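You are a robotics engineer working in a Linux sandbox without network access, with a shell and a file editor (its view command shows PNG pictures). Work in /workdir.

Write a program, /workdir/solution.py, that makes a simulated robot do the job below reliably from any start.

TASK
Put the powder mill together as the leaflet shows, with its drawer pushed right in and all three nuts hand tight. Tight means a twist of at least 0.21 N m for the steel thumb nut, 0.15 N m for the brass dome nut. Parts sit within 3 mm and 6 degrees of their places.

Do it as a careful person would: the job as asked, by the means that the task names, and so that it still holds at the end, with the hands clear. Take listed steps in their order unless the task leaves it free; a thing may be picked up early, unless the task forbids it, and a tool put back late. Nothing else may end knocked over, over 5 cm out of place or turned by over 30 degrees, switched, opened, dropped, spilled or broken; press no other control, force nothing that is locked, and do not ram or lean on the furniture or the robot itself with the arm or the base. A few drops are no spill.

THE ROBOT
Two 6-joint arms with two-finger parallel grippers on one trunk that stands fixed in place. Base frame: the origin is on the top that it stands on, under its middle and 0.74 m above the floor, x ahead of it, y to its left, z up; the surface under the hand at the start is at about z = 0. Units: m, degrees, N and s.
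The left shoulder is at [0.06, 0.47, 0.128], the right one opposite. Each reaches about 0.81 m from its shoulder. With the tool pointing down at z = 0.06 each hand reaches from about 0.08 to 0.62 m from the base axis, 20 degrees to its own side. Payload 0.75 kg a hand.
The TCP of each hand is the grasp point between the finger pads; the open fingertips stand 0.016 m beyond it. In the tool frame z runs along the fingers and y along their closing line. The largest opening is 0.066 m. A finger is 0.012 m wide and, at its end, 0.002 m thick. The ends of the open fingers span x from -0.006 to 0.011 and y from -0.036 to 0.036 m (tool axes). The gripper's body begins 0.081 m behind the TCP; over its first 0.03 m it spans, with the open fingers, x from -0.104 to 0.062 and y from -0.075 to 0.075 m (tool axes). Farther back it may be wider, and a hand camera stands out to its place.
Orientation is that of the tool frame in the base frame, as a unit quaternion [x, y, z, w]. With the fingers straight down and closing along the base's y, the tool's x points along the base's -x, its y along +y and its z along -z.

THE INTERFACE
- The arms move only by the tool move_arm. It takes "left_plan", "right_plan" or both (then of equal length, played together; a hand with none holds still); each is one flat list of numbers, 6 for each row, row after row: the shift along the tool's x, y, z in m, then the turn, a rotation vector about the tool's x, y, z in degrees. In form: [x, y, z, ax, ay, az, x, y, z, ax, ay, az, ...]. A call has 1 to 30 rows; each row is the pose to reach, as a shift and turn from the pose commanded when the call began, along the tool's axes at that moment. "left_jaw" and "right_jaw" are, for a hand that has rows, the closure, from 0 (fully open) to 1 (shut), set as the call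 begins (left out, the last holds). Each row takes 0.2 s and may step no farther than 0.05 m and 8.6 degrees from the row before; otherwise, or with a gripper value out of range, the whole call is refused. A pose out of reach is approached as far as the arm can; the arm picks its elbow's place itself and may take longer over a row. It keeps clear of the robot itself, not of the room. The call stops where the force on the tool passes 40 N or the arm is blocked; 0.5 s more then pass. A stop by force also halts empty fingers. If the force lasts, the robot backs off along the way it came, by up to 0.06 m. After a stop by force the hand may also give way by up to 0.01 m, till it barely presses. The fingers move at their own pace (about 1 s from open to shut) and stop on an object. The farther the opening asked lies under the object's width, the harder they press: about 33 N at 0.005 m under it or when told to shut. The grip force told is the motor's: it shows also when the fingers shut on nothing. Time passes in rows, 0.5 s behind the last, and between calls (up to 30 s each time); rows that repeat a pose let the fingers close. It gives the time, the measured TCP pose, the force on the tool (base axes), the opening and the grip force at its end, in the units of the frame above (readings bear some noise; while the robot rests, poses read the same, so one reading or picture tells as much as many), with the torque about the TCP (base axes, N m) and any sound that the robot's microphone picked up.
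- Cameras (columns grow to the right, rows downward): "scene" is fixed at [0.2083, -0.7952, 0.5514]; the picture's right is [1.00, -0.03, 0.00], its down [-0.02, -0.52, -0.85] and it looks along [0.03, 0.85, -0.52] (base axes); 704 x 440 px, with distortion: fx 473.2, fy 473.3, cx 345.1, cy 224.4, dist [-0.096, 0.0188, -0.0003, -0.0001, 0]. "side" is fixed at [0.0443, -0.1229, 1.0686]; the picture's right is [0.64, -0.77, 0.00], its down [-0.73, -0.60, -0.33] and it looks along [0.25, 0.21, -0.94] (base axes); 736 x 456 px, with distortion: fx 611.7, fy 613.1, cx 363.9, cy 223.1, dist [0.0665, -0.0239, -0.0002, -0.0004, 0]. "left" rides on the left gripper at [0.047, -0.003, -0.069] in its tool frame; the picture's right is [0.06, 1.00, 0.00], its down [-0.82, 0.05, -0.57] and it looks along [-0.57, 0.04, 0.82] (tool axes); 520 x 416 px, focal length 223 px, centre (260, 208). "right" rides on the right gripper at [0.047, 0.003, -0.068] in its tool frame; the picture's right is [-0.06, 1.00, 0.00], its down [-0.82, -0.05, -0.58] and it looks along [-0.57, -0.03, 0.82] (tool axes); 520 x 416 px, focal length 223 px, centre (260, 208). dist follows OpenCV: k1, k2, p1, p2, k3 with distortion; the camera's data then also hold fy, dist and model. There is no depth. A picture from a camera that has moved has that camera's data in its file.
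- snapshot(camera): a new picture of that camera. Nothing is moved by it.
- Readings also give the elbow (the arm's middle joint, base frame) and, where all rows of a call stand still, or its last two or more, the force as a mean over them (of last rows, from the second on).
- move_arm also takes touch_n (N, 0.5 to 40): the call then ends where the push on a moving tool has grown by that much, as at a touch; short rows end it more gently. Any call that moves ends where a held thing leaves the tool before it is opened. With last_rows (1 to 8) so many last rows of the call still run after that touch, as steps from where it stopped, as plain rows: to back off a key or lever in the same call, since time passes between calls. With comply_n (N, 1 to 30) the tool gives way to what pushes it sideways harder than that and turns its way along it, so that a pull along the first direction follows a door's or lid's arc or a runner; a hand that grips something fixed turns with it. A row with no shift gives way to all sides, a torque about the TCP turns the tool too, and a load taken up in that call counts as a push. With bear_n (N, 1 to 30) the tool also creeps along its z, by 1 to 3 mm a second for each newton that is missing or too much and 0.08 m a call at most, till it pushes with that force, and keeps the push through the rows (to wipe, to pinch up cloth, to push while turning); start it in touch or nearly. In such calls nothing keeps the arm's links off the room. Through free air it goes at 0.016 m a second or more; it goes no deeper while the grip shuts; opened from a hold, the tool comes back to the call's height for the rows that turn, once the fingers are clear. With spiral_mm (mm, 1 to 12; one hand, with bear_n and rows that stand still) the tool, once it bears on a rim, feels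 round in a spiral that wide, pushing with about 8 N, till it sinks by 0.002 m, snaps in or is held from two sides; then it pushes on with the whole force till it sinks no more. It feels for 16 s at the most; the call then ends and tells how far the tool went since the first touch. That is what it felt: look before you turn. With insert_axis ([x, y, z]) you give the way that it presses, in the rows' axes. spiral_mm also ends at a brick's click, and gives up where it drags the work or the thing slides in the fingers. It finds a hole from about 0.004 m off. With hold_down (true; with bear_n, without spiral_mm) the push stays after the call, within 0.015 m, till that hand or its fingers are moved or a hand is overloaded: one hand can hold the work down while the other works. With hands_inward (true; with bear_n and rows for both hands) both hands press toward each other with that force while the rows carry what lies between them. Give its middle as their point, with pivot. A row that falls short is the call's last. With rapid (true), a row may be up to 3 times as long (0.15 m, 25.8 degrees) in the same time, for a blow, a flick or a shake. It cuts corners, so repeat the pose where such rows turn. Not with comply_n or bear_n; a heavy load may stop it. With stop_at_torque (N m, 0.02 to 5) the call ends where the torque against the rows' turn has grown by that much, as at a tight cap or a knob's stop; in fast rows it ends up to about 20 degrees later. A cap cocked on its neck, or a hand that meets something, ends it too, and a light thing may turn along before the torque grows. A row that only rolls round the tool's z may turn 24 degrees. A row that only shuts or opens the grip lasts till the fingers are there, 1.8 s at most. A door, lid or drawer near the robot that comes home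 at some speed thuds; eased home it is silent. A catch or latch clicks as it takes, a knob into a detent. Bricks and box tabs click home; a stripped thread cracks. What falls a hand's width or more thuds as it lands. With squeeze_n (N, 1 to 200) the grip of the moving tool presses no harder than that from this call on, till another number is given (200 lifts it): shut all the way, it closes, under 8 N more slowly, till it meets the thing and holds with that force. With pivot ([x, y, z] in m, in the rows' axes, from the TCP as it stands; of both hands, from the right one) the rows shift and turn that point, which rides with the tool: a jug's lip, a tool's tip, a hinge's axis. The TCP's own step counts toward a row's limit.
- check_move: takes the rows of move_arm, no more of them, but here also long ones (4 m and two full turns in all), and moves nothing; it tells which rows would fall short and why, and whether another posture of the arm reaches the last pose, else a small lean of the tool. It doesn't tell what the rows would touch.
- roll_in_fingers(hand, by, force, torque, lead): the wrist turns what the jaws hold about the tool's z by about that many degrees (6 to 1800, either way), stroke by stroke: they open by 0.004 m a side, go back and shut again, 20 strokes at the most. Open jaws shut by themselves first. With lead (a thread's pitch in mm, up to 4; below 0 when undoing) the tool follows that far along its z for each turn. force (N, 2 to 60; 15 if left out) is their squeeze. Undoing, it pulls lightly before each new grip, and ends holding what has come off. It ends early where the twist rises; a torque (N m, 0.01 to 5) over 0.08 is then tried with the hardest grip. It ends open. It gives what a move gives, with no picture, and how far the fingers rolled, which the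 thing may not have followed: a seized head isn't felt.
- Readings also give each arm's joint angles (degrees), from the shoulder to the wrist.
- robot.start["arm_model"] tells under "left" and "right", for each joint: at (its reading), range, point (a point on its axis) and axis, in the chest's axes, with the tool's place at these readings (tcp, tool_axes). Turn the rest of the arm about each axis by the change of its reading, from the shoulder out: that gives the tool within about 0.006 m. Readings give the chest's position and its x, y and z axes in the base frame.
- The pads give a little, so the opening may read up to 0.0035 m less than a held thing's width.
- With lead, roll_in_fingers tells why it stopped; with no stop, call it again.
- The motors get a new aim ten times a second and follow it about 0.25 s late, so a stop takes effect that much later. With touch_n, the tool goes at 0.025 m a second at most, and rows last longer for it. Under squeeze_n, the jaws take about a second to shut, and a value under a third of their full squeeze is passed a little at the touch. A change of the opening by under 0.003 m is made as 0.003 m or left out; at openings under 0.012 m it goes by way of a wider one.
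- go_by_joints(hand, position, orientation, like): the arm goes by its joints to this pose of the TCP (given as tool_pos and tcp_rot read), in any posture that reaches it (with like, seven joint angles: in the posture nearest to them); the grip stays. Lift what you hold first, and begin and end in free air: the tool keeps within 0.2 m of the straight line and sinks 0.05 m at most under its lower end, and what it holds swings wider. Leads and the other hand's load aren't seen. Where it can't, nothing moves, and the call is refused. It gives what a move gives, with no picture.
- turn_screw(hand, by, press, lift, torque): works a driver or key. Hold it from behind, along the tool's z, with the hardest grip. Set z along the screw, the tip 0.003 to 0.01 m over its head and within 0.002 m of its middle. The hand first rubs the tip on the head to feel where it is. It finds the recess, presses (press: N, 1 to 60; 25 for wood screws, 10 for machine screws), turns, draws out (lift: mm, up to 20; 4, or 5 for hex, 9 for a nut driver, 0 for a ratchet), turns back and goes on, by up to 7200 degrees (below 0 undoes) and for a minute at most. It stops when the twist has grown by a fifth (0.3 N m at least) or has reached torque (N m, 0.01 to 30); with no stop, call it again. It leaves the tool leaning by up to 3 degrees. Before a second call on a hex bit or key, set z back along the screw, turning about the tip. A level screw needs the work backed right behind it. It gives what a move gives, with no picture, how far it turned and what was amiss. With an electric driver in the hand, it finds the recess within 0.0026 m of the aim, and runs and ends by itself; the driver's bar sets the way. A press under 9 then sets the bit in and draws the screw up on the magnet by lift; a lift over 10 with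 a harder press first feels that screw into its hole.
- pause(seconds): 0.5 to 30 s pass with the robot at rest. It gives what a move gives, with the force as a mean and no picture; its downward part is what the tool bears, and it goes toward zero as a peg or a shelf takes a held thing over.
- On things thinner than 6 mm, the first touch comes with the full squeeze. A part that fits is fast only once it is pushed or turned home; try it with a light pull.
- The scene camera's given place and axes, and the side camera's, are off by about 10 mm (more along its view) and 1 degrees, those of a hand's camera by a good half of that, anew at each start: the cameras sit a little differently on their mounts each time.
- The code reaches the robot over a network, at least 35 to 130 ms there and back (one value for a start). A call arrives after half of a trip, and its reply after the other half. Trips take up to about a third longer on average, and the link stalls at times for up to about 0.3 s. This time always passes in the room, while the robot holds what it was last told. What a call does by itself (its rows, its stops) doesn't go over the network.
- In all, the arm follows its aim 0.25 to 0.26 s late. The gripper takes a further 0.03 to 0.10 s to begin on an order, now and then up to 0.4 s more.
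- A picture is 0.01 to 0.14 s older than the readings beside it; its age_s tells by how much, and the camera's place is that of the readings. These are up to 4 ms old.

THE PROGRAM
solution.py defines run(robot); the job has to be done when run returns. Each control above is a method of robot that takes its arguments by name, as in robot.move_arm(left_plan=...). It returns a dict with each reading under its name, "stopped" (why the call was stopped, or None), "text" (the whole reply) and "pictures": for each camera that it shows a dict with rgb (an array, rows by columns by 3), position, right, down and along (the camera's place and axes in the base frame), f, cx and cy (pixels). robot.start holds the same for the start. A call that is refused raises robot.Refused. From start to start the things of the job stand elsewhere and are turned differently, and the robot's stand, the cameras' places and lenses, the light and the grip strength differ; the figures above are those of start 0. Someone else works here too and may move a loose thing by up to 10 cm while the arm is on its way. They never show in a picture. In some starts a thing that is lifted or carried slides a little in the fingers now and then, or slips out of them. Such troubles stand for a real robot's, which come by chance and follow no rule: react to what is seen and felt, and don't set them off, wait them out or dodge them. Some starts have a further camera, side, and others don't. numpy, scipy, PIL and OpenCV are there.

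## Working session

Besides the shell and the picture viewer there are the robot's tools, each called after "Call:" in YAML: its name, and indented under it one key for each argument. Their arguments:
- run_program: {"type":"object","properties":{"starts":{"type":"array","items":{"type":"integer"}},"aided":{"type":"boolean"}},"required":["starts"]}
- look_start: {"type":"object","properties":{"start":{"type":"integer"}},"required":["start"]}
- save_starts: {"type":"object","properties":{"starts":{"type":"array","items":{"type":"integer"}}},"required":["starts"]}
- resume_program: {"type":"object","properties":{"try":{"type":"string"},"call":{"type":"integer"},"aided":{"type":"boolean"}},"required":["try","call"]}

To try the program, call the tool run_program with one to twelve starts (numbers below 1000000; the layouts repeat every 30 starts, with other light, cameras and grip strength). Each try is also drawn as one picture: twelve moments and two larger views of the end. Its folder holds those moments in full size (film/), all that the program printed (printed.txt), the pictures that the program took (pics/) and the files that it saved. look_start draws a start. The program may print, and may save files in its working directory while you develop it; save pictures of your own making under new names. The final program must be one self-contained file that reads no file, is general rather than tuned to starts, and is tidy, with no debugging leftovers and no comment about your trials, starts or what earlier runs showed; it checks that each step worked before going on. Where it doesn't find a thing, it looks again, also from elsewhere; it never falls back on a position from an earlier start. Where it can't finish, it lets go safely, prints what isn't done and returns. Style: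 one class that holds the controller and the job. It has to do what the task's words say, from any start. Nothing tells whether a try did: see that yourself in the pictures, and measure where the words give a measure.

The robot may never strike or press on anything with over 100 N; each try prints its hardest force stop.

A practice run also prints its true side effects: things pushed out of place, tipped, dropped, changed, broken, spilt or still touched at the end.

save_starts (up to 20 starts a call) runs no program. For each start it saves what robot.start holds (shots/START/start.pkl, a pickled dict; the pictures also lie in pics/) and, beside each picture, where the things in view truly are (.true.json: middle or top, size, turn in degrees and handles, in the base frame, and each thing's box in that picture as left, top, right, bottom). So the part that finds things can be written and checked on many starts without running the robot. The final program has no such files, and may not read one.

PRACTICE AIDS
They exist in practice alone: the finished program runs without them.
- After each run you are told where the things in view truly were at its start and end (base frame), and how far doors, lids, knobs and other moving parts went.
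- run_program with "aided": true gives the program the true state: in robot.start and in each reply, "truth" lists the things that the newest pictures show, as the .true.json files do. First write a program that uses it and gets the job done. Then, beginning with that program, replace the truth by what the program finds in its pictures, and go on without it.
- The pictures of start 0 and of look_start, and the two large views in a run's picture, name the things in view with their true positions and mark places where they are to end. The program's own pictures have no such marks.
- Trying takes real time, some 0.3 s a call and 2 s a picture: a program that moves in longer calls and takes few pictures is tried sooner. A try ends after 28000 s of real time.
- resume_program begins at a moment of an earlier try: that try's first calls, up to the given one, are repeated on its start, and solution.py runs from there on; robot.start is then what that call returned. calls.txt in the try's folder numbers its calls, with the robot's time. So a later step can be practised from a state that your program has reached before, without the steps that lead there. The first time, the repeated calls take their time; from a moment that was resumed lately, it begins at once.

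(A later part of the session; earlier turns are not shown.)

```bash
cd /workdir; cat src/36_parts.py src/37_find.py
```

```text
# ---------------------------------------------------------------------------- the parts

ANY_TURN = range(0, 360, 15)
HEX_TURNS = range(0, 360, 60)
LEANS = (0, 10, -10, 20, -20, 30, -30, 40, -40, 50, -50, 60, -60)


def pinch(point, width, floor, cost=0, flips=(0, 180), leans=LEANS):
    """A way to hold a part.

    point lies between the pads, width is the thickness there and floor the least height of the
    fingertips, in mm of the part's frame. cost counts against it in planning; flips and leans
    are the turns of the hand about the vertical and about its closing line that suit it.
    """
    return Record(point=np.array(point) * MM, width=width * MM, floor=floor * MM, cost=cost,
                  flips=flips, leans=leans)


def handling(turns, level, entries, *pinches, thread=0):
    """How a part is put in.

    turns leave it looking the same, and level is the height of its seat in the mill. entries
    are the heights over the seat at which it meets something, and thread is the way that it
    is screwed down, all in mm.
    """
    return Record(turns=turns, level=level * MM, entries=np.array(entries) * MM, pinches=pinches,
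                  thread=thread * MM)


def round_pinches(height, width, floor):
    """A round part is held by its middle, or a little aside where room is tight."""
    return pinch((0, 0, height), width, floor), pinch((2.5, 0, height), width, floor + 1, cost=3)


HANDLING = {
    'drawer': handling((0,), 7.7, (0,), pinch((-20, 0, 24), 55.4, 12),
                       pinch((-34, 0, 24), 55.4, 12, cost=2), pinch((25, 0, 24), 55.4, 12, cost=2)),
    'ring burr': handling(ANY_TURN, 62, (22, 8), *round_pinches(16, 45, 10)),
    'spindle': handling(HEX_TURNS, 50, (36, 12), pinch((0, 0, 119), 10, 113),
                        pinch((3, 0, 56), 12, 38, cost=8, leans=LEANS[7:])),
    'hopper': handling(ANY_TURN, 70, (122, 51, 14), pinch((0, 41.4, 46), 4.5, 39)),
    'bridge bar': handling((0, 180), 130, (61, 47, 27), pinch((0, 0, 6), 22, 2),
                           pinch((28, 0, 6), 22, 2, cost=4), pinch((58, 0, 6), 22, 2, cost=7)),
    'thumb nut': handling(ANY_TURN, 142, (15,), *round_pinches(7, 27.6, 2), thread=7),
    'collar': handling(ANY_TURN, 142, (49, 35), *round_pinches(10, 24, 3)),
    'crank': handling((0,), 160, (31, 18), pinch((2, 0, 7), 24.5, 2), pinch((35, 0, 6), 21, 2, cost=3),
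                      pinch((75.3, 0, 31), 22, 22, cost=5, flips=range(0, 360, 18))),
    'dome nut': handling(ANY_TURN, 178, (13,), *round_pinches(7, 25, 2), thread=7),
}
KNOB = pinch((-59, 0, 18.8), 17.4, 5, leans=(22, -22, 30, -30))
LOOSE_PARTS = ('drawer', 'ring burr', 'hopper', 'bridge bar', 'thumb nut 1', 'thumb nut 2', 'collar',
               'crank', 'dome nut')
DRAWER_NOSE = shift(x=43.6 * MM)
DRAWER_OUT, DRAWER_ENTERED, DRAWER_STARTED, DRAWER_HOME = np.array([-107, -88, -68, -8]) * MM
CRANK_POINTS = 210
CRANK_STOP = shift(x=0.072, z=0.186) @ turn('y', -98)
LOOKOUT = shift(x=0.16, z=0.2) @ turn('y', -95)
NUDGES = [np.eye(4)] * 2 + [turn('z', angle) @ shift(x=radius * MM) @ turn('z', -angle)
                            for radius in (1.3, 2.6) for angle in (0, 180, 60, 240, 120, 300)]
TWISTS = [turn('z', angle) for angle in (0, 0, 6, -6, 12, -12, 18, -18, 24, -24, 30)]
STROKE = 160
FIRM_PUSH = 22

# pads is the height of the grip on a nut, step the turn between two readings of the twist; the
# twists that are aimed at and that are enough leave a margin over what the task asks.
NUTS = {'thumb nut': Record(pads=11.5 * MM, pitch=1.17 * MM, step=5, aim=0.32, enough=0.235),
        'dome nut': Record(pads=6 * MM, pitch=1.1 * MM, step=7, aim=0.24, enough=0.175)}


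def kind_of(name):
    return name.rstrip(' 12')


def grasp_pose(hold, flip, lean):
    """The pose of the TCP in a part's frame, with the tool leaning about its closing line."""
    grasp = shift(*hold.point) @ turn('z', flip) @ turn('y', lean) @ DOWN @ inverse(PAD)
    lowest = apply(grasp, finger_hull(0, 1, (0, 20)))[:, 2].min()
    return shift(z=max(0, hold.floor - lowest)) @ grasp


def gape(hold):
    """The opening with which the fingers come down round a part."""
    return min(OPENING, hold.width + 15 * MM)


def ajar(hold):
    """The opening with which the fingers let go."""
    return min(OPENING, hold.width + 9 * MM)



# ---------------------------------------------------------------------------- finding things

def look_of(level, turns, *tints):
    """How a thing looks from above.

    level is the height of its clearest outline, in mm, and turns are the ways it may point. The
    tints tell by how much its first solids are lighter, redder and yellower than the bench.
    """
    return Record(rest=np.eye(4), level=level * MM, band=0.5 * MM, turns=turns, tints=np.float32(tints))


BRASS, STEEL = (-0.5, 0.24, 0.68), (0.15, 0.03, 0.01)
WALNUT, BEECH = (-0.35, 0.31, 0.22), (-0.25, 0.24, 0.35)
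LOOKS = {
    'mill': look_of(61.8, range(-24, 25, 4), WALNUT, WALNUT),
    'leaflet': look_of(0, range(-27, 28, 2), (0.35, 0.06, 0.08)),
    'stand': look_of(20, range(-45, 45, 5), BEECH),
    'drawer': look_of(33, range(0, 360, 5), BEECH, (-0.45, 0.2, 0.5)),
    'ring burr': look_of(22, (0,), STEEL),
    'spindle': look_of(35, (0,), STEEL),
    'hopper': look_of(54, (0,), BRASS),
    'bridge bar': look_of(12, range(0, 180, 3), (-0.4, -0.25, 0.18)),
    'thumb nut': look_of(14, (0,), STEEL),
    'collar': look_of(18, (0,), (0.25, 0.07, 0.09)),
    'crank': look_of(10, range(0, 360, 4), (-0.4, 0.6, 0.07), (-0.4, 0.6, 0.07)),
    'dome nut': look_of(12, (0,), BRASS),
}
TIPS = {'ring burr': [turn('y', 91.5)], 'spindle': [turn('y', 93.4)], 'hopper': [turn('y', 66)],
        'thumb nut': [turn('y', 90)], 'collar': [turn('y', 90)], 'dome nut': [turn('y', 90)],
        'crank': [turn('x', 86), turn('x', -86)]}
SKY = Record(focal=6000, centre=np.full(2, 750), free=np.ones((1500, 1500), np.uint8),
             camera=shift(z=2) @ turn('z', 90) @ turn('x', 180))
TO_TINT = np.float32([[1 / 3, 1, 0], [1 / 3, -1, 1], [1 / 3, 0, -1]])
WORK_AREA = np.s_[80:420, 50:790]


def outline(kind, pose):
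    """Points on the edges that a thing shows from above, and their normals as a map has them."""
    points, normals = visible_edges(SKY, SHAPES[kind], inverse(SKY.camera) @ pose)
    return apply(pose, points), doubled(normals)


def tipped_looks(kind):
    """How a part looks in each of the ways in which it can lie on its side."""
    for tip in TIPS.get(kind, ()):
        skin = apply(tip, SHAPES[kind].skin)
        rest = shift(*-skin.mean(0)[:2], -skin[:, 2].min()) @ tip
        yield Record(rest=rest, level=np.median(outline(kind, rest)[0][:, 2]), band=10 * MM,
                     turns=range(0, 360, 4), tints=LOOKS[kind].tints)


def overhead(picture, level):
    """A picture laid on the bench map at a height: its edges, its tint and each cell's weight."""
    lens = np.diag([picture.focal, picture.focal, 1.0])
    lens[:2, 2] = picture.centre
    x, y = MAP_CORNER + CELL / 2
    warp = lens @ inverse(picture.camera)[:3] @ [[0, CELL, x], [CELL, 0, y], [0, 0, level], [0, 0, 1]]
    rays = np.dstack([*np.indices(picture.free.shape)[::-1], np.ones(picture.free.shape)]) @ inverse(lens).T
    steep = np.maximum(-rays @ picture.camera[2, :3] / np.linalg.norm(rays, axis=2), 0)
    height = max(picture.camera[2, 3] - level, 0.1)
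    light = cv2.GaussianBlur(picture.light, (0, 0), 0.3 * CELL * picture.focal / height)
    laid, weight = (cv2.warpPerspective(image, warp, MAP_SIZE[::-1], flags=cv2.WARP_INVERSE_MAP | cv2.INTER_LINEAR)
                    for image in (np.sqrt(light), np.float32(picture.free * steep ** 4 * 0.3 / height)))
    tint = cv2.transform(cv2.log(laid + 8), TO_TINT.T)
    bench = tint[WORK_AREA][weight[WORK_AREA] > 0.1]
    return direction_field(laid), tint - (np.median(bench[::5], axis=0) if len(bench) else 0), weight


def likeness(tint, wanted):
    """How near the tints of a map are to the wanted one, from 0 to 1."""
    scale = np.float32([0.6, 0.06, 0.06]) + np.float32([0, 0.3, 0.3]) * np.abs(wanted)
    return np.exp(-0.5 * np.square(tint - wanted) @ scale ** -2)


def template_mean(layer, points, values):
    """For each cell: the mean of a map at these offsets, each taken times its value."""
    index = (points[:, :2] / CELL).round().astype(int)
    half = np.abs(index).max()
    kernel = np.zeros((2 * half + 1,) * 2, np.float32)
    np.add.at(kernel, tuple((index + half).T), values / len(points))
    return cv2.filter2D(layer, -1, kernel, borderType=cv2.BORDER_CONSTANT)


def match_map(kind, look, pictures):
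    """For each cell of the bench map: how well a kind of thing fits there, and at which turn."""
    layers, total = 0, 0.15
    for picture in pictures:
        field, tint, weight = overhead(picture, look.level)
        layers = layers + weight * np.stack([*cv2.split(field), *(likeness(tint, t) for t in look.tints)])
        total = total + weight
    layers = layers / total
    faces = [np.unique((apply(look.rest, np.vstack(solid.skin)) * [1, 1, 0]).round(3), axis=0)
             for solid in SHAPES[kind].solids]
    best, turns = np.zeros(MAP_SIZE), np.zeros(MAP_SIZE)
    for angle in look.turns:
        spin = turn('z', angle)
        points, normals = outline(kind, spin @ look.rest)
        level = np.abs(points[:, 2] - look.level) < look.band
        edges = sum(template_mean(layers[k], points[level], normals[level, k]) for k in (0, 1))
        colour = np.mean([template_mean(layer, apply(spin, face), 1) for layer, face in zip(layers[2:], faces)], 0)
        score = (edges + 0.2) * np.sqrt(np.maximum(colour, 0))
        turns[score > best] = angle
        best = np.maximum(best, score)
    return best, turns


def best_matches(score, turns, count, apart):
    """The poses and scores of the best few places of a match map within the work area."""
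    left = np.zeros(MAP_SIZE)
    left[WORK_AREA] = score[WORK_AREA]
    for _ in range(count):
        cell = np.unravel_index(left.argmax(), MAP_SIZE)
        yield shift(*(MAP_CORNER + CELL * (np.array(cell) + 0.5))) @ turn('z', turns[cell]), left[cell]
        cv2.circle(left, (int(cell[1]), int(cell[0])), int(apart / CELL), 0, -1)


def verify(kind, pose, doubt, pictures, random):
    """How well a shape's edges agree with the best views of a place, and the pose they suggest."""
    views = [(picture, inverse(picture.camera) @ pose) for picture in pictures]
    views = [(picture, seen, *visible_edges(picture, SHAPES[kind], seen)) for picture, seen in views]
    total, score, step = 10.0, 0.0, np.zeros(6)
    for picture, seen, points, normals in sorted(views, key=lambda view: -len(view[2]))[:4]:
        if len(points) >= 12:
            best = search_pose(picture, seen, doubt, points, normals, random)
            total += len(points)
            score += len(points) * edge_agreement(picture, picture.field, seen, best[None], points, normals)[0]
            step += len(points) * best
    return score / total, pose @ twist(step / total)


def knob_first(pose, pictures):
    """A drawer's pose or its reverse, whichever has the yellower spot where the knob belongs."""
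    poses = pose, pose @ turn('z', 180)
    ends = cells(np.array([apply(each, KNOB.point) for each in poses]))
    views = (overhead(picture, KNOB.point[2]) for picture in pictures)
    yellow, total = np.sum([(tint[ends][:, 2] * weight[ends], weight[ends]) for _, tint, weight in views], 0)
    return poses[np.argmax(yellow / (total + 0.02))]


def candidates(kind, look, count, pictures, random):
    """The likeliest poses of a kind of thing, each with a score, by its look and its edges.

    The outline of a part on its side leaves open which way it points.
    """
    size, tipped = np.ptp(SHAPES[kind].skin, axis=0).max(), tilt(look.rest) > 0
    error = max(2.5, 0.02 * size / MM)
    doubt = spread_of(look.rest, spread(error, error, 0, 0, 0, 2.5 * (len(look.turns) > 1) + 4 * tipped))
    for place, match in best_matches(*match_map(kind, look, pictures), count, max(0.02, size / 4)):
        for angle in (0, 90, 180, 270) if tipped else (0,):
            agreement, pose = verify(kind, place @ turn('z', angle) @ look.rest, doubt, pictures, random)
            yield match * agreement ** 2, knob_first(pose, pictures) if kind == 'drawer' else pose


def clutter_map(pictures, known):
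    """The height of whatever doesn't look like the bench and lies outside the known cells.

    Nothing is taken to stand lower than 0.05 m, and broad things as rising steeply beyond that.
    """
    odd, total = 0, 0.03
    for picture in pictures:
        _, tint, weight = overhead(picture, 0.01)
        odd, total = odd + weight * (1 - likeness(tint / 1.6, np.zeros(3))), total + weight
    found = np.uint8((odd / total > 0.22) & ~known)
    found[:cells(np.array([0.1, 0]))[0]] = 0
    found = cv2.morphologyEx(found, cv2.MORPH_OPEN, disc(6 * MM))
    found = cv2.morphologyEx(found, cv2.MORPH_CLOSE, disc(12 * MM))
    depth = cv2.distanceTransform(found, cv2.DIST_L2, 3) * CELL
    return found * np.clip(2.7 * depth, 0.05, 0.24)
```

```bash
cd /workdir; cat src/30_vision.py src/35_map.py src/40_state.py
```

```text
# ---------------------------------------------------------------------------- pictures

def camera_pose(shot):
    pose = shift(*shot['position'])
    pose[:3, :3] = Rotation.from_matrix(np.c_[shot['right'], shot['down'], shot['along']]).as_matrix()
    return pose


def direction_field(image):
    """The direction of the edges at each pixel, as the cosine and sine of twice its angle."""
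    smooth = cv2.GaussianBlur(image, (0, 0), 0.7)
    dx, dy = cv2.Sobel(smooth, -1, 1, 0) / 8, cv2.Sobel(smooth, -1, 0, 1) / 8
    field = np.dstack([(dx * dx - dy * dy).sum(2), (2 * dx * dy).sum(2)])
    return field / ((dx * dx + dy * dy).sum(2, keepdims=True) + 40)


def doubled(normals):
    """Unit vectors in the form that a direction field has."""
    return np.c_[normals[:, 0] ** 2 - normals[:, 1] ** 2, 2 * normals[:, 0] * normals[:, 1]]


def develop(shot):
    """A picture with its light and its field of edge directions, sharp and blurred."""
    light = cv2.GaussianBlur(shot['rgb'].astype(np.float32) ** 2, (0, 0), 0.6)
    field = direction_field(np.sqrt(light))
    return Record(rgb=shot['rgb'], light=light, field=field,
                  coarse=cv2.GaussianBlur(field, (0, 0), 1.8), focal=shot['f'],
                  centre=np.array([shot['cx'], shot['cy']]) - 0.5,
                  free=np.ones(light.shape[:2], np.uint8))


def project(picture, points):
    """Pixels of points in the camera's frame."""
    return points[..., :2] / np.maximum(points[..., 2:], 0.002) * picture.focal + picture.centre


def sample(image, pixels, mode=cv2.INTER_LINEAR):
    """The image at a table of pixels; zero outside it."""
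    return cv2.remap(image, pixels.astype(np.float32), None, mode)


def blank(mask, picture, points):
    """Clears in a mask the convex hull of points that are given in the camera's frame."""
    pixels = project(picture, points[points[:, 2] > 0]).clip(-3e4, 3e4).round().astype(np.int32)
    if len(pixels):
        cv2.fillConvexPoly(mask, cv2.convexHull(pixels), 0)


def visible_edges(picture, body, pose, others=()):
    """Points on a shape's edges that the camera sees, and their normals in the picture.

    The poses of the shape and of the others that may hide it are in the camera's frame.
    """
    eye = inverse(pose)[:3, 3]
    edges = [(body.points, body.strides)]
    edges += [edge for s in body.solids if s.kind == 'lathe' for edge in contour(s, eye)]
    points, strides = (np.vstack(part) for part in zip(*edges))
    seen = apply(pose, points)
    pixels = project(picture, seen)
    step = project(picture, apply(pose, points + strides)) - pixels
    length = np.linalg.norm(step, axis=1)
    height, width = picture.free.shape
    good = (seen[:, 2] > 0.02) & np.all((pixels > 4) & (pixels < [width - 5, height - 5]), 1)
    good &= length * seen[:, 2] > 0.25 * EDGE_STEP * picture.focal
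    good &= np.diff(np.cumsum(length * good) // 2.5, prepend=-1) > 0
    index = np.flatnonzero(good)
    column, row = pixels[index].round().astype(int).T
    index = index[picture.free[row, column] > 0]
    for other, place in [(body, pose), *others]:
        back = inverse(place)
        index = index[~hidden(other, apply(back, seen[index]), back[:3, 3])]
    return points[index], step[index][:, ::-1] * [-1, 1] / length[index, None]


def edge_slopes(picture, pose, points):
    """How the points' pixels move with each of the six coordinates of a twist of the pose."""
    steps = np.diag([MM] * 3 + [0.5] * 3) * 0.01
    pixels = project(picture, apply(pose, points))
    return np.stack([(project(picture, apply(pose @ twist(step), points)) - pixels) / step.sum()
                     for step in steps], -1)


def edge_agreement(picture, field, pose, twists, points, normals):
    """For each twist of the pose: how well the picture's edges run along the shape's, -1 to 1."""
    turns = Rotation.from_rotvec(twists[:, 3:], degrees=True).as_matrix()
    moved = points @ turns.transpose(0, 2, 1) + twists[:, None, :3]
    return (sample(field, project(picture, apply(pose, moved))) * doubled(normals)).sum(2).mean(1)


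def search_pose(picture, pose, doubt, points, normals, random):
    """The twist, within the covariance doubt, that best lays the edges on the picture."""
    few = slice(None, None, 1 + len(points) // 160)
    points, normals = points[few], normals[few]
    slopes = edge_slopes(picture, pose, points)
    gain = np.einsum('nij,nik->jk', slopes, slopes) / len(points)
    values, axes = np.linalg.eigh(doubt)
    root = axes * np.sqrt(np.maximum(values, 0))
    pixels, mixes = np.linalg.eigh(root.T @ gain @ root)
    root, pixels = root @ mixes, np.sqrt(np.maximum(pixels, 1e-9))
    count = int(np.clip(np.prod(1 + 1.5 * pixels) * 8, 200, 6000))
    tries = 1.3 * random.standard_normal((count, 6)) * np.minimum(pixels, 1)
    tries[0] = 0
    for field, scatter in ((picture.coarse, 2.0), (picture.coarse, 1.0), (picture.field, 0.5),
                           (picture.field, 0.0)):
        score = edge_agreement(picture, field, pose, tries @ root.T, points, normals)
        best = tries[np.argsort(0.004 * (tries ** 2).sum(1) - score)[:15]]
        noise = random.standard_normal((20, 15, 6)) * np.minimum(scatter / pixels, pixels).clip(0, 0.6)
        tries = np.vstack([best, (best + noise).reshape(-1, 6)])
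    return root @ best[0]


def nearest_edges(picture, pixels, normals, reach):
    """The distance along each normal to the best edge within reach, and how clear that is."""
    along = np.arange(-reach - 1, reach + 1.25, 0.5)
    rays = pixels[:, None] + along[:, None] * normals[:, None]
    across = (normals[:, ::-1] * [1, -1])[:, None]
    light = sum(sample(picture.light, rays + k * across) for k in (-1.2, 0, 1.2)) / 3
    level = np.sqrt(gaussian_filter1d(light.mean(2), 8, axis=1, mode='nearest'))[:, 1:-1]
    slope = np.linalg.norm(light[:, 2:] - light[:, :-2], axis=2) / (2 * level + 20)
    left, middle, right = slope[:, :-2], slope[:, 1:-1], slope[:, 2:]
    along = along[2:-2]
    merit = ((middle >= left) & (middle > right) & (middle > 3)) * np.sqrt(np.minimum(middle, 40))
    merit = merit * np.exp(-0.5 * (along / (0.6 * reach)) ** 2)
    peak = np.arange(len(pixels)), merit.argmax(1)
    bend = np.minimum(left[peak] - 2 * middle[peak] + right[peak], -1e-6)
    offset = along[peak[1]] + np.clip(0.25 * (left[peak] - right[peak]) / bend, -0.5, 0.5)
    return offset, (merit[peak] > 0) * np.minimum(middle[peak] / 15, 1)


def edge_evidence(picture, pose, points, normals, reach):
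    """What the picture says about a twist of the pose, as information matrix and vector."""
    offset, weight = nearest_edges(picture, project(picture, apply(pose, points)), normals, reach)
    rows = np.einsum('ni,nij->nj', normals, edge_slopes(picture, pose, points))
    weight = weight / (1 + (offset / (0.35 * reach)) ** 2) / (1 + len(points) / 100) / 0.6 ** 2
    return rows.T * weight @ rows, rows.T * weight @ offset


# ---------------------------------------------------------------------------- the bench map

CELL = 2 * MM
MAP_CORNER = np.array([-0.16, -0.8])
MAP_SIZE = (500, 800)
MARGINS = (2 * MM, 4 * MM, 8 * MM, 14 * MM, 22 * MM)


def cells(points):
    index = np.clip(((points[..., :2] - MAP_CORNER) / CELL).astype(int), 0, np.array(MAP_SIZE) - 1)
    return index[..., 0], index[..., 1]


def disc(radius):
    size = 2 * round(radius / CELL) + 1
    return cv2.getStructuringElement(cv2.MORPH_ELLIPSE, (size, size))


def grown(relief):
    """A height map, grown sideways by each of the margins."""
    return [cv2.dilate(relief, disc(margin)) for margin in MARGINS]


def clearance(reliefs, points):
    """The widest of the margins that the points keep from everything on the bench."""
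    index, kept = cells(points), 0.0
    for margin, relief in zip(MARGINS, reliefs):
        if np.any(points[:, 2] < relief[index]):
            break
        kept = margin
    return kept


# ---------------------------------------------------------------------------- the job

ARM_DOUBT = block_diag(spread(1.5, 1.5, 2, 0.3, 0.3, 0.3), np.diag([1.5, 1.5, 1.5, 2.5, 2, 1.5]) ** 2)
SLACK_DOUBT = np.diag([0.1, 0.12, 0.12, 0.2, 0.2, 0.2]) ** 2
MOUNT_DOUBT = spread(5.5, 5.5, 10, 0.5, 0.5, 0.5)
FIT_DOUBT = spread(0.15, 0.15, 0.2, 0.1, 0.1, 0.1)
FIXED = np.zeros((6, 6))
VIEWS = ((0.27, 0.1, 90, 0), (0.37, 0.2, 90, 0), (0.32, 0.3, 0, 8), (0.24, 0.22, -35, 0),
         (0.16, 0.2, 0, 0), (0.28, 0.45, 80, 0))


class MillAssembly:
    """The controller and the job."""

    def __init__(self, robot):
        self.robot = robot
        self.random = np.random.default_rng(0)
        self.state = np.zeros(0)
        self.cov = np.zeros((0, 0))
        self.things = {}
        self.mishaps = 0
        self.sought = None
        self.clutter = np.zeros(MAP_SIZE, np.float32)
        self.arms = [Record(name=name, side=side, parent=None, anchor=None, load=None,
                            slot=self.new_slot(block_diag(ARM_DOUBT, SLACK_DOUBT)),
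                            trim=np.zeros((2, 6)), watcher=None)
                     for name, side in SIDES.items()]
        self.read(robot.start)
        for arm in self.arms:
            arm.aim = arm.fitted_at = arm.joints
            mount = (inverse(arm_links(arm.side, arm.joints)[2])
                     @ camera_pose(robot.start['pictures'][arm.name]))
            arm.camera = Record(parent=arm, anchor=mount, slot=self.new_slot(MOUNT_DOUBT))
        self.add_thing('trunk', 'trunk', np.eye(4))

    # ------------------------------------------------------------------ what is where

    def new_slot(self, covariance):
        start = len(self.state)
        self.state = np.r_[self.state, np.zeros(len(covariance))]
        self.cov = block_diag(self.cov, covariance)
        return np.arange(start, len(self.state))

    def add_thing(self, name, kind, pose, doubt=FIXED):
        thing = self.things.get(name) or Record(name=name, kind=kind, shape=SHAPES[kind],
                                                slot=self.new_slot(FIXED))
        self.things[name] = thing
        self.attach(thing, None, pose, doubt)
        return thing

    def attach(self, thing, parent, pose, doubt=FIXED):
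        """Forgets where a thing was: it is now at this pose, and moves with that parent."""
        thing.parent = parent
        thing.anchor = pose if parent is None else inverse(self.pose(parent)) @ pose
        self.state[thing.slot] = 0
        self.cov[thing.slot, :] = self.cov[:, thing.slot] = 0
        self.cov[np.ix_(thing.slot, thing.slot)] = doubt

    def tool(self, arm, joints, state=None):
        """Where the TCP truly is at these joint readings."""
        base, offset, slack = (self.state if state is None else state)[arm.slot].reshape(3, 6)
        foot = shoulder(arm.side)
        return (shift(*foot) @ twist(base) @ shift(*-foot)
                @ arm_links(arm.side, joints + offset + slack)[2])

    def joints_for(self, arm, tool):
        """The joint readings at which the TCP truly is at this pose."""
        base, offset, slack = self.state[arm.slot].reshape(3, 6)
        foot = shoulder(arm.side)
        return arm_joints(arm.side, shift(*foot) @ inverse(twist(base)) @ shift(*-foot) @ tool) - offset - slack

    def pose(self, item, picture=None, state=None):
        """The pose of a hand, a camera or a thing, now or when a picture was taken."""
        state = self.state if state is None else state
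        if item.anchor is None:
            return self.tool(item, picture.joints[item.name] if picture else item.joints, state)
        local = item.anchor @ twist(state[item.slot])
        return local if item.parent is None else self.pose(item.parent, picture, state) @ local

    def in_view(self, thing, picture, state):
        """A thing's pose in the camera, and how its twist changes with the state."""
        def seen(values):
            return (inverse(self.pose(picture.arm.camera, picture, values))
                    @ self.pose(thing, picture, values))

        pose, slopes = seen(state), np.zeros((6, len(state)))
        back, chains = inverse(pose), [set(), set()]
        for chain, item in zip(chains, (thing, picture.arm.camera)):
            while item is not None:
                chain.update(item.slot)
                item = item.parent
        for k in chains[0] ^ chains[1]:
            nudged = state.copy()
            nudged[k] += 1e-5
            change = (back @ seen(nudged)) / 1e-5
            slopes[:, k] = *change[:3, 3], *np.degrees([change[2, 1], change[0, 2], change[1, 0]])
        return pose, slopes

    def scene(self, picture, without):
        """The shapes and poses, in the camera's frame, of all things but one."""
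        to_camera = inverse(self.pose(picture.arm.camera, picture))
        return [(thing.shape, to_camera @ self.pose(thing, picture))
                for thing in self.things.values() if thing is not without]

    def fit(self, thing, picture, moved):
        """Lays the edges of a thing, which may have moved by a covariance, on a picture.

        Returns the state that this suggests, and how well the edges then agree.
        """
        others, state, cov = self.scene(picture, thing), self.state, self.cov.copy()
        cov[np.ix_(thing.slot, thing.slot)] += moved
        pose, slopes = self.in_view(thing, picture, state)
        points, normals = visible_edges(picture, thing.shape, pose, others)
        if len(points) < 12:
            return Record(agreement=-1)
        guess = pose @ twist(search_pose(picture, pose, slopes @ cov @ slopes.T + FIT_DOUBT,
                                         points, normals, self.random))
        for reach in (3, 2.5, 2, 1.5):
            points, normals = visible_edges(picture, thing.shape, guess, others)
            if len(points) < 12:
                return Record(agreement=-1)
            information, pull = edge_evidence(picture, guess, points, normals, reach)
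            pose, slopes = self.in_view(thing, picture, state)
            miss = untwist(inverse(guess) @ pose) + slopes @ (self.state - state)
            link = cov @ slopes.T
            doubt = slopes @ link + FIT_DOUBT
            blend = inverse(np.eye(6) + information @ doubt)
            push = blend @ (pull - information @ miss)
            state = self.state + link @ push
            guess = guess @ twist(miss + doubt @ push)
        agreement = edge_agreement(picture, picture.field, guess, np.zeros((1, 6)), points, normals)[0]
        surprise = np.sqrt(push @ doubt @ push)
        cov -= link @ blend @ information @ link.T
        return Record(state=state, cov=(cov + cov.T) / 2, agreement=agreement * (surprise < 6))

    def find(self, thing, picture, least=0.3, moved=FIXED, scales=(1,)):
        """Corrects the state by a thing's edges in a picture. Returns whether they were found.

        Each wider scale of how the thing has moved is believed only if it fits clearly better.
        """
        best = None
        for rank, scale in enumerate(scales):
            fit = self.fit(thing, picture, scale ** 2 * moved)
            if fit.agreement - 0.1 * rank > least:
                best, least = fit, fit.agreement - 0.1 * rank
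            if least > 0.65:
                break
        if best:
            self.state, self.cov = best.state, best.cov
        return best is not None

    def snapshot(self, arm):
        return self.robot.snapshot(camera=arm.name)['pictures'][arm.name]

    def as_picture(self, arm, shot):
        picture = develop(shot)
        picture.arm, picture.width = arm, arm.width
        picture.joints = {each.name: each.joints for each in self.arms}
        picture.joints[arm.name] = arm_joints(arm.side, camera_pose(shot) @ inverse(arm.camera.anchor))
        return picture

    def mask_hands(self, picture):
        """Blanks in a picture the fingers beside its camera, and the other hand."""
        camera = picture.arm.camera
        to_camera = inverse(camera.anchor @ twist(self.state[camera.slot]))
        for side in (1, -1):
            root = finger_hull(picture.width, side, (54, 72))
            for hull in (np.vstack([finger_hull(picture.width, side, (0, 72)), [-0.04, side * picture.width / 2, -0.09]]),
                         np.vstack([root, root + [0, 0.1 * side, 0], [-0.04, 0.15 * side, -0.09]])):
                pixels = project(picture, apply(to_camera, hull)).round().astype(np.int32)
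                cv2.fillConvexPoly(picture.free, cv2.convexHull(pixels), 0)
        other = self.other(picture.arm)
        to_camera = inverse(self.pose(camera, picture)) @ self.pose(other, picture)
        for hull in [*(finger_hull(other.width, side, (0, 95)) for side in (1, -1)), GRIPPER_BODY]:
            blank(picture.free, picture, apply(to_camera, hull))
        picture.free = cv2.erode(picture.free, np.ones((5, 5), np.uint8))

    def calibrate_mount(self, picture):
        """Finds the camera's place on the gripper from the fingers in its picture."""
        arm = picture.arm
        fingers = Record(name='fingers', shape=finger_edges(picture.width), parent=arm,
                         anchor=np.eye(4), slot=self.new_slot(FIXED))
        best = max((self.fit(fingers, picture, FIXED) for _ in range(8)), key=lambda fit: fit.agreement)
        if best.agreement < 0.55:
            raise Mishap(f'the {arm.name} fingers are not seen')
        self.state, self.cov = best.state, best.cov

    def age_slack(self, picture):
        """What was learnt of the slack in the joints fades as the arm moves on."""
        arm = picture.arm
        kept = np.exp(-np.abs(picture.joints[arm.name] - arm.fitted_at).sum() / 80 - 0.02)
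        arm.fitted_at, slot = picture.joints[arm.name], arm.slot[12:]
        self.state[slot] *= kept
        self.cov[slot, :] *= kept
        self.cov[:, slot] *= kept
        self.cov[np.ix_(slot, slot)] += (1 - kept ** 2) * SLACK_DOUBT

    def look(self, arm):
        """A new picture from a hand's camera, already used to locate that hand by the mill."""
        picture = self.as_picture(arm, self.snapshot(arm))
        self.mask_hands(picture)
        self.age_slack(picture)
        if 'mill' in self.things:
            self.find(self.things['mill'], picture)
        picture.camera = self.pose(arm.camera, picture)
        return picture
```

```bash
cd /workdir; cat src/50_motion.py src/60_plan.py src/65_survey.py
```

```text
    # ------------------------------------------------------------------ moving

    def read(self, reply):
        """Takes in a reply; the TCP's position refines the joint angles, which are rounded."""
        for arm in self.arms:
            arm.joints = joints_toward(
                lambda joints: arm_links(arm.side, joints)[2][:3, 3], np.delete(reply[arm.name + '_joint angles'], 2),
                reply[arm.name + '_tool_pos'], np.full(6, 0.03), 0.12 * MM)
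            arm.width, arm.force = reply[arm.name + '_gripper_width'], reply[arm.name + '_force']
        return reply

    def send(self, arm, aims, width=None):
        """Plays joint aims as rows of move_arm, in calls that turn the tool by less than half a turn."""
        aims = subdivide(arm.side, [arm.aim, *aims], 0.048, 8.3)[1:]
        jaw = {} if width is None else {arm.name + '_jaw': float(np.clip(1 - width / OPENING, 0, 1))}
        for start in range(0, len(aims), 21):
            batch = aims[start:start + 21]
            back = inverse(arm_links(arm.side, arm.aim)[2])
            rows = np.ravel([untwist(back @ arm_links(arm.side, aim)[2]) for aim in batch])
            reply = self.read(self.robot.move_arm(**{arm.name + '_plan': rows.tolist()}, **jaw))
            arm.aim = batch[-1]
            if arm.load and arm.width < min(0.6 * arm.hold.width, arm.hold.width - 4 * MM):
                self.lose_load(arm)
            if reply['stopped'] or any('reach' in key for key in reply):
                raise Mishap(f'the {arm.name} arm fell short: {reply["stopped"] or "out of reach"}')

    def drive(self, arm, path, width=None, free=True):
        """Goes through joint waypoints, aiming past each by the lag that friction causes.

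        In free air, that lag is trimmed by where the arm comes to rest.
        """
        start = last = arm.joints
        lag, way, aims = self.relaxed(arm) - start, np.zeros(6), []
        for goal in subdivide(arm.side, [start, *path], 0.04, 7.5)[1:]:
            moving = np.abs(goal - last) > 0.06
            way = np.where(moving, np.sign(goal - last), way)
            lag = np.where(moving, np.where(way < 0, *joint_lag(arm.side, goal) + arm.trim), lag)
            last = np.where(moving, goal, last)
            aims.append(last + lag)
        self.send(arm, aims, width)
        if free:
            short = (last - arm.joints) * [way < 0, way > 0]
            arm.trim = np.clip(arm.trim + 0.25 * short, -0.3, 0.3)

    def straight(self, arm, start, end, stride):
        """Joint waypoints along the straight line between two poses of the tool."""
        step = untwist(inverse(start) @ end)
        count = int(max(np.linalg.norm(step[:3]) / stride, np.linalg.norm(step[3:]) / 5)) + 1
        return [self.joints_for(arm, start @ twist(step * (k + 1) / count)) for k in range(count)]

    def slide(self, arm, goal, stride=0.012, **options):
        """Moves the tool in a straight line, as far as the arm reaches."""
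        path = list(itertools.takewhile(lambda joints: in_range(joints, 1),
                                        self.straight(arm, self.pose(arm), goal, stride)))
        if path:
            self.drive(arm, path, **options)

    def within_reach(self, arm, tool):
        """A pose of the tool, leant about its pads toward the shoulder if the elbow is too straight."""
        x, y, _ = tool[:3, 3] - shoulder(arm.side)
        pivot = shift(*apply(tool, PAD[:3, 3])) @ turn('z', np.degrees(np.arctan2(y, x)))
        for lean in np.arange(0, 25, 0.5):
            leant = pivot @ turn('y', -lean) @ inverse(pivot) @ tool
            if self.joints_for(arm, leant)[2] > EASY_BEND:
                break
        return leant

    def rise(self, arm, height):
        """Raises an empty hand."""
        self.slide(arm, self.within_reach(arm, shift(z=height) @ self.pose(arm)))

    def creep(self, arm, goal, point, **options):
        """Takes a point of the tool's frame to its place in a pose.

        A short way is gone with the elbow still, as its friction would spoil the aim.
        """
        way = apply(goal, point) - apply(self.pose(arm), point)
        joints = joints_toward(lambda joints: apply(self.tool(arm, joints), point), arm.joints,
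                               apply(goal, point), FINE_JOINTS, 0.4 * MM)
        if np.linalg.norm(untwist(inverse(goal) @ self.tool(arm, joints))[3:]) < 2:
            self.drive(arm, np.linspace(arm.joints, joints, 2 + int(np.linalg.norm(way) / 0.003))[1:], **options)
        else:
            self.slide(arm, goal, 3 * MM, **options)

    def settle(self, arm, goal, tolerance=1 * MM, point=np.zeros(3), stride=0.012):
        """Slides to a pose, and creeps until a point of the tool's frame is near enough its place."""
        if gap(self.pose(arm), goal) > 5 * MM:
            self.slide(arm, goal, stride)
        for _ in range(4):
            error = apply(goal, point) - apply(self.pose(arm), point)
            if np.linalg.norm(error * [1, 1, 0.45]) < tolerance:
                break
            self.creep(arm, shift(z=-error[2] * (abs(error[2]) < 1.5 * tolerance)) @ goal, point)

    def relaxed(self, arm):
        """The aim that keeps the joints where they are, with no pull either way."""
        return arm.joints + np.mean(joint_lag(arm.side, arm.joints) + arm.trim, axis=0)

    def set_jaws(self, arm, width):
        self.send(arm, [self.relaxed(arm)], width)

    def roll(self, arm, degrees, step=23.0, rest=0, **options):
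        """Turns the hand about its own axis, clockwise as seen from above. Returns the reply."""
        count = int(abs(degrees) / step) + 1
        rows = np.outer(np.minimum(np.arange(1, count + rest + 1) / count, 1), [0, 0, 0, 0, 0, degrees])
        reply = self.read(self.robot.move_arm(**{arm.name + '_plan': rows.ravel().tolist()}, **options))
        arm.aim = arm.aim - arm.side * degrees * np.eye(6)[5]
        if reply['stopped']:
            self.ease_off([arm])
        return reply

    def ease_off(self, arms):
        """Lets these arms rest where they are, and sends both aims anew, as any stop moves both."""
        for arm in arms:
            arm.aim = self.relaxed(arm)
        for arm in self.arms:
            tool = arm_links(arm.side, arm.aim)[2]
            self.read(self.robot.go_by_joints(
                hand=arm.name, position=tool[:3, 3].tolist(), like=np.insert(arm.aim, 2, 0).tolist(),
                orientation=Rotation.from_matrix(tool[:3, :3]).as_quat().tolist()))

    # ------------------------------------------------------------------ planning

    def other(self, arm):
        return self.arms[arm is self.arms[0]]

    def relief(self, without=None, hand=None):
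        """The height map of all that stands on the bench, and of a hand above it."""
        clouds = [apply(self.pose(thing), thing.shape.skin) for thing in self.things.values()
                  if thing is not without and not any(arm.load is thing for arm in self.arms)]
        if hand:
            clouds.append(apply(self.pose(hand), gripper_points(hand.width)))
        points, relief = np.vstack(clouds), self.clutter.copy()
        np.maximum.at(relief, cells(points), points[:, 2].astype(np.float32))
        return relief

    def held(self, arm):
        """The pose of the load in the tool's frame."""
        return arm.load.anchor @ twist(self.state[arm.load.slot])

    def stations(self, arm, joints):
        """Joint waypoints above and around a pose, drawn toward the shoulder where need be."""
        moves = [shift(z=z) for z in (0.02, 0.05, 0.09, 0.14, 0.2, 0.27, 0.35)]
        moves += [turn('z', angle) @ shift(x=x, z=z) @ turn('z', -angle)
                  for angle in range(0, 360, 45) for x, z in ((0.05, 0.005), (0.11, 0.02), (0.08, 0.1))]
        for move in moves:
            tool = move @ arm_links(arm.side, joints)[2]
            for _ in range(30):
                if arm_joints(arm.side, tool)[2] > EASY_BEND:
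                    break
                tool[:2, 3] += 0.015 * (shoulder(arm.side) - tool[:3, 3])[:2]
            station = arm_joints(arm.side, tool)
            if in_range(station) and body_room(arm.side, station) > 0.015:
                yield station

    def route(self, arm, goal, width):
        """The shortest joint path to a goal that keeps the hand and its load off everything."""
        reliefs = grown(self.relief(hand=self.other(arm)))
        points = np.vstack([gripper_points(width), finger_points(arm.width)])
        if arm.load:
            points = np.vstack([points, apply(self.held(arm), arm.load.shape.skin[::7])])
        ends = [self.tool(arm, joints) for joints in (arm.joints, goal)]

        def free(joints, widest):
            tool = self.tool(arm, joints)
            margin = min(widest, *(0.3 * gap(tool, end) for end in ends))
            if margin < 1.5 * MARGINS[0]:
                return True
            moved = apply(tool, points)
            relief = reliefs[np.searchsorted(MARGINS, margin, side='right') - 1]
            return np.all(moved[:, 2] - margin > relief[cells(moved)])

        stations = [*self.stations(arm, arm.joints), *self.stations(arm, goal)]
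        for widest in MARGINS[:0:-1]:
            nodes = np.array([arm.joints, goal, *(joints for joints in stations if free(joints, widest))])
            tools = [self.tool(arm, joints) for joints in nodes]
            length = np.array([[gap(a, b) for a in tools] for b in tools]) + 0.03
            length += MM * np.abs(nodes[:, None] - nodes).max(2)
            checked = set()
            while (before := dijkstra(length, indices=0, return_predecessors=True)[1])[1] >= 0:
                path = [1]
                while path[0] != 0:
                    path.insert(0, before[path[0]])
                for a, b in set(zip(path, path[1:])) - checked:
                    steps = np.linspace(nodes[a], nodes[b], int(length[a, b] / 0.012) + 2)
                    if not all(free(joints, widest) for joints in self.random.permutation(steps)):
                        length[a, b] = length[b, a] = 0
                        break
                    checked.add((a, b))
                else:
                    return np.repeat(nodes[path[1:]], 2, axis=0)[:-1]
        raise Mishap(f'the {arm.name} arm has no free way')

    def travel(self, arm, tool, width=None, alone=True):
        """Takes the tool to a pose over whatever is in the way; the other arm makes room."""
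        if alone and abs(self.other(arm).joints[0]) > 8:
            self.park(self.other(arm))
        self.drive(arm, self.route(arm, self.joints_for(arm, tool), width or arm.width), width)

    def park(self, arm):
        rest = arm_joints(arm.side, shift(0.3, arm.side * SHOULDER[1], 0.28) @ DOWN)
        self.drive(arm, self.route(arm, rest, arm.width))

    def effort(self, arm, tool, lift, reliefs, points):
        """How awkward it is to come down by lift to this pose; infinite where it can't be done."""
        low, high = self.joints_for(arm, tool), self.joints_for(arm, shift(z=lift) @ tool)
        if not (in_range(low) and in_range(high)) or np.abs(high - low).max() > 60:
            return np.inf
        room = clearance(reliefs, apply(tool, points))
        cramped = max(0, 0.025 - body_room(arm.side, low)) if room else np.inf
        if cramped > 0.04:
            return np.inf
        glance = 180 - tilt(tool @ arm.camera.anchor)
        return (0.016 / room + 300 * cramped + max(0, 50 - high[2]) / 20 + max(0, glance - 45) / 15
                + max(0, 25 - abs(low[4])) / 10 + abs(low[3]) / 100 + abs(low[5]) / 400)

    def grips(self, holds):
        """All the ways to hold a part by these pinches; after mishaps, chance has a say in their cost."""
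        return [Record(arm=arm, hold=hold, grasp=grasp_pose(hold, flip, lean),
                       cost=hold.cost + abs(lean) / 20 + self.random.uniform(0, max(0, self.mishaps - 1)))
                for arm in self.arms for hold in holds for flip in hold.flips for lean in hold.leans]

    def easiest(self, grip, poses, lift, reliefs, opening):
        """The least effort of a grip at any of these poses of the part, and which pose that is."""
        points = gripper_points(opening(grip.hold))
        return min((self.effort(grip.arm, pose @ grip.grasp, lift, reliefs, points), k)
                   for k, pose in enumerate(poses))

    def rate_grips(self, part, seats, lift, holds):
        """The grips, each with its effort of taking the part and of coming down on the best seat."""
        reliefs, grips = grown(self.relief(without=part)), self.grips(holds)
        turns = HANDLING[part.kind].turns
        lying = [self.pose(part) @ turn('z', angle) for angle in turns]
        for grip in grips:
            grip.take, which = self.easiest(grip, lying, 0.04, reliefs, gape)
            grip.turn = turns[which]
            grip.put, grip.seat = self.easiest(grip, seats, lift, reliefs, ajar) if seats else (0, None)
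            grip.put += 2 * grip.hold.cost
        return grips

    def free_spots(self, part, origin):
        """Poses at which a part would stand well apart from everything, the nearest first."""
        relief = self.relief(without=part)
        relief[cells(apply(self.pose(self.things['mill']), DOORWAY))] = 1
        taken, turns = cv2.dilate(relief, disc(0.035)) > 0, HANDLING[part.kind].turns
        spots = [shift(x, y) @ turn('z', angle)
                 for x in np.arange(0.14, 0.47, 0.04) for y in np.arange(-0.44, 0.45, 0.04)
                 for angle in range(0, 360 // len(turns), 30)]
        return sorted((spot for spot in spots if not taken[cells(apply(spot, part.shape.skin[::5]))].any()),
                      key=lambda spot: np.linalg.norm(spot[:3, 3] - origin))

    def plan_relay(self, part, grips, onward=True):
        """The best grip and spot for moving a part on the bench, with the effort of going on."""
        def best_few(effort):
            usable = sorted((grip for grip in grips if effort(grip) < np.inf), key=effort)
            return [grip for arm in self.arms for grip in [grip for grip in usable if grip.arm is arm][:4]]

        def least(few, effort, poses, opening):
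            options = [(effort(grip), *self.easiest(grip, poses, 0.04, reliefs, opening), grip) for grip in few]
            return min(((own + there, k, grip) for own, there, k, grip in options),
                       key=lambda option: option[0], default=(np.inf, 0, None))

        def taking(grip):
            return grip.cost + grip.take

        def putting(grip):
            return grip.cost + grip.put

        reliefs, origin = grown(self.relief(without=part)), self.pose(part)[:3, 3]
        takers, putters, best = best_few(taking), best_few(putting), Record(cost=np.inf)
        if not (takers and putters):
            return best
        floor = min(map(taking, takers)) + 0.8 + onward * (min(map(putting, putters)) + 0.8)
        turns = HANDLING[part.kind].turns
        for spot in self.free_spots(part, origin):
            way = 5 * np.linalg.norm(spot[:3, 3] - origin)
            if floor + way > best.cost:
                break
            poses = [spot @ turn('z', angle) for angle in turns[::1 + len(turns) // 20]]
            cost, which, grip = least(takers, taking, poses, ajar)
            if onward and cost < best.cost:
                cost += least(putters, putting, poses, gape)[0]
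            if cost + way < best.cost:
                best = Record(cost=cost + way, grip=grip, spot=poses[which])
        return best

    # ------------------------------------------------------------------ looking over the bench

    def tour(self):
        """Pictures of the whole bench by both hands, each time from somewhat different places."""
        nudge = shift(*self.random.uniform(-0.02, 0.02, 2)), turn('z', self.random.uniform(-10, 10))
        pictures = []
        for arm in sorted(self.arms, key=lambda arm: -abs(arm.joints[0])):
            for x, y, inward, lean in VIEWS:
                self.travel(arm, nudge[0] @ shift(x, arm.side * y, 0.28) @ nudge[1]
                            @ turn('z', -arm.side * inward) @ turn('y', -lean) @ DOWN, OPENING)
                pictures.append(self.look(arm))
        return pictures

    def cover(self, pictures, things):
        """Blanks things in pictures, so that a search doesn't mistake them for something else."""
        for picture, thing in itertools.product(pictures, things):
            pose = inverse(picture.camera) @ self.pose(thing)
            for solid in thing.shape.solids:
                blank(picture.free, picture, apply(pose, np.vstack(solid.skin)[::7]))

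    def locate(self, names, pictures):
        """Gives each of these things the place that suits it best. Returns those not seen.

        The part that a hand last went for may have fallen over.
        """
        kinds, places = [kind_of(name) for name in names], []
        looks = [(kind, LOOKS[kind]) for kind in dict.fromkeys(kinds) if kind != 'spindle']
        if self.sought in names:
            looks += [(kind_of(self.sought), look) for look in tipped_looks(kind_of(self.sought))]
        for kind, look in looks:
            for score, pose in candidates(kind, look, kinds.count(kind) + 3, pictures, self.random):
                middle = apply(pose, SHAPES[kind].skin.mean(0))[:2]
                near = [place for place in places if np.linalg.norm(place.at - middle) < 0.018]
                if not near:
                    places.append(Record(at=middle, scores={}, poses={}))
                place = near[0] if near else places[-1]
                if score > place.scores.get(kind, 0):
                    place.scores[kind], place.poses[kind] = score, pose
        table = np.array([[place.scores.get(kind, 0) for place in places] for kind in kinds])
        missing = list(names)
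        for row, column in zip(*linear_sum_assignment(table, maximize=True)):
            if table[row, column] > 0.08:
                self.add_thing(names[row], kinds[row], places[column].poses[kinds[row]])
                missing.remove(names[row])
        return missing

    def calibrate(self, pictures):
        """Finds the mill, and from it the errors of both arms."""
        state, cov = self.state.copy(), self.cov.copy()
        for pose, _ in best_matches(*match_map('mill', LOOKS['mill'], pictures), 3, 0.02):
            mill = self.add_thing('mill', 'mill', pose, spread(15, 15, 0, 0, 0, 4))
            fitted = []
            for picture in pictures:
                self.age_slack(picture)
                fitted += [picture.arm.name] if self.find(mill, picture, 0.4) else []
            if all(fitted.count(name) >= 3 for name in SIDES):
                break
            self.state, self.cov = state.copy(), cov.copy()
            del self.things['mill']
        else:
            raise Mishap('not seen: the mill')
        for picture in pictures:
            self.age_slack(picture)
            self.find(mill, picture)
            picture.camera = self.pose(picture.arm.camera, picture)

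    def spindle_stand(self):
        """The pose of the spindle in its stand."""
        x, y, _ = self.pose(self.things['stand'])[:3, 3]
        return shift(x, y, 7.5 * MM) @ turn('z', heading(self.pose(self.things['mill'])) + 90)

    def survey(self):
        """Finds the mill, the leaflets, the parts and whatever else stands on the bench."""
        pictures = self.tour()
        if 'mill' not in self.things:
            self.calibrate(pictures)
        for number, (score, pose) in enumerate(candidates('leaflet', LOOKS['leaflet'], 4, pictures, self.random)):
            if score > 0.28:
                self.add_thing(f'leaflet {number}', 'leaflet', pose)
        self.cover(pictures, [thing for thing in self.things.values() if thing.kind in ('trunk', 'mill', 'leaflet')])
        missing = self.locate(['stand', *LOOSE_PARTS], pictures)
        if missing:
            raise Mishap('not seen: ' + ', '.join(missing))
        self.add_thing('spindle', 'spindle', self.spindle_stand())
        self.cover(pictures, self.things.values())
        self.clutter = clutter_map(pictures, cv2.dilate(self.relief(), disc(0.025)) > 0)

    def search(self):
        """Looks over the bench again for the parts that aren't in the mill yet."""
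        names = [part.name for part in self.loose_parts()] if 'spindle' in self.things else []
        if not names:
            return
        pictures, spindle = self.tour(), self.things['spindle']
        if self.sought == 'spindle':
            doubt, stands = spread(1.5, 1.5, 0, 1, 1, 0), [self.spindle_stand(), self.seat('spindle')]
            fits = [verify('spindle', pose, doubt, pictures, self.random)[0] for pose in stands]
            self.attach(spindle, None, stands[np.argmax(fits)])
            names += ['spindle'] * bool(max(fits) < 0.4)
        self.cover(pictures, [thing for name, thing in self.things.items() if name not in names])
        self.locate(names, pictures)
```

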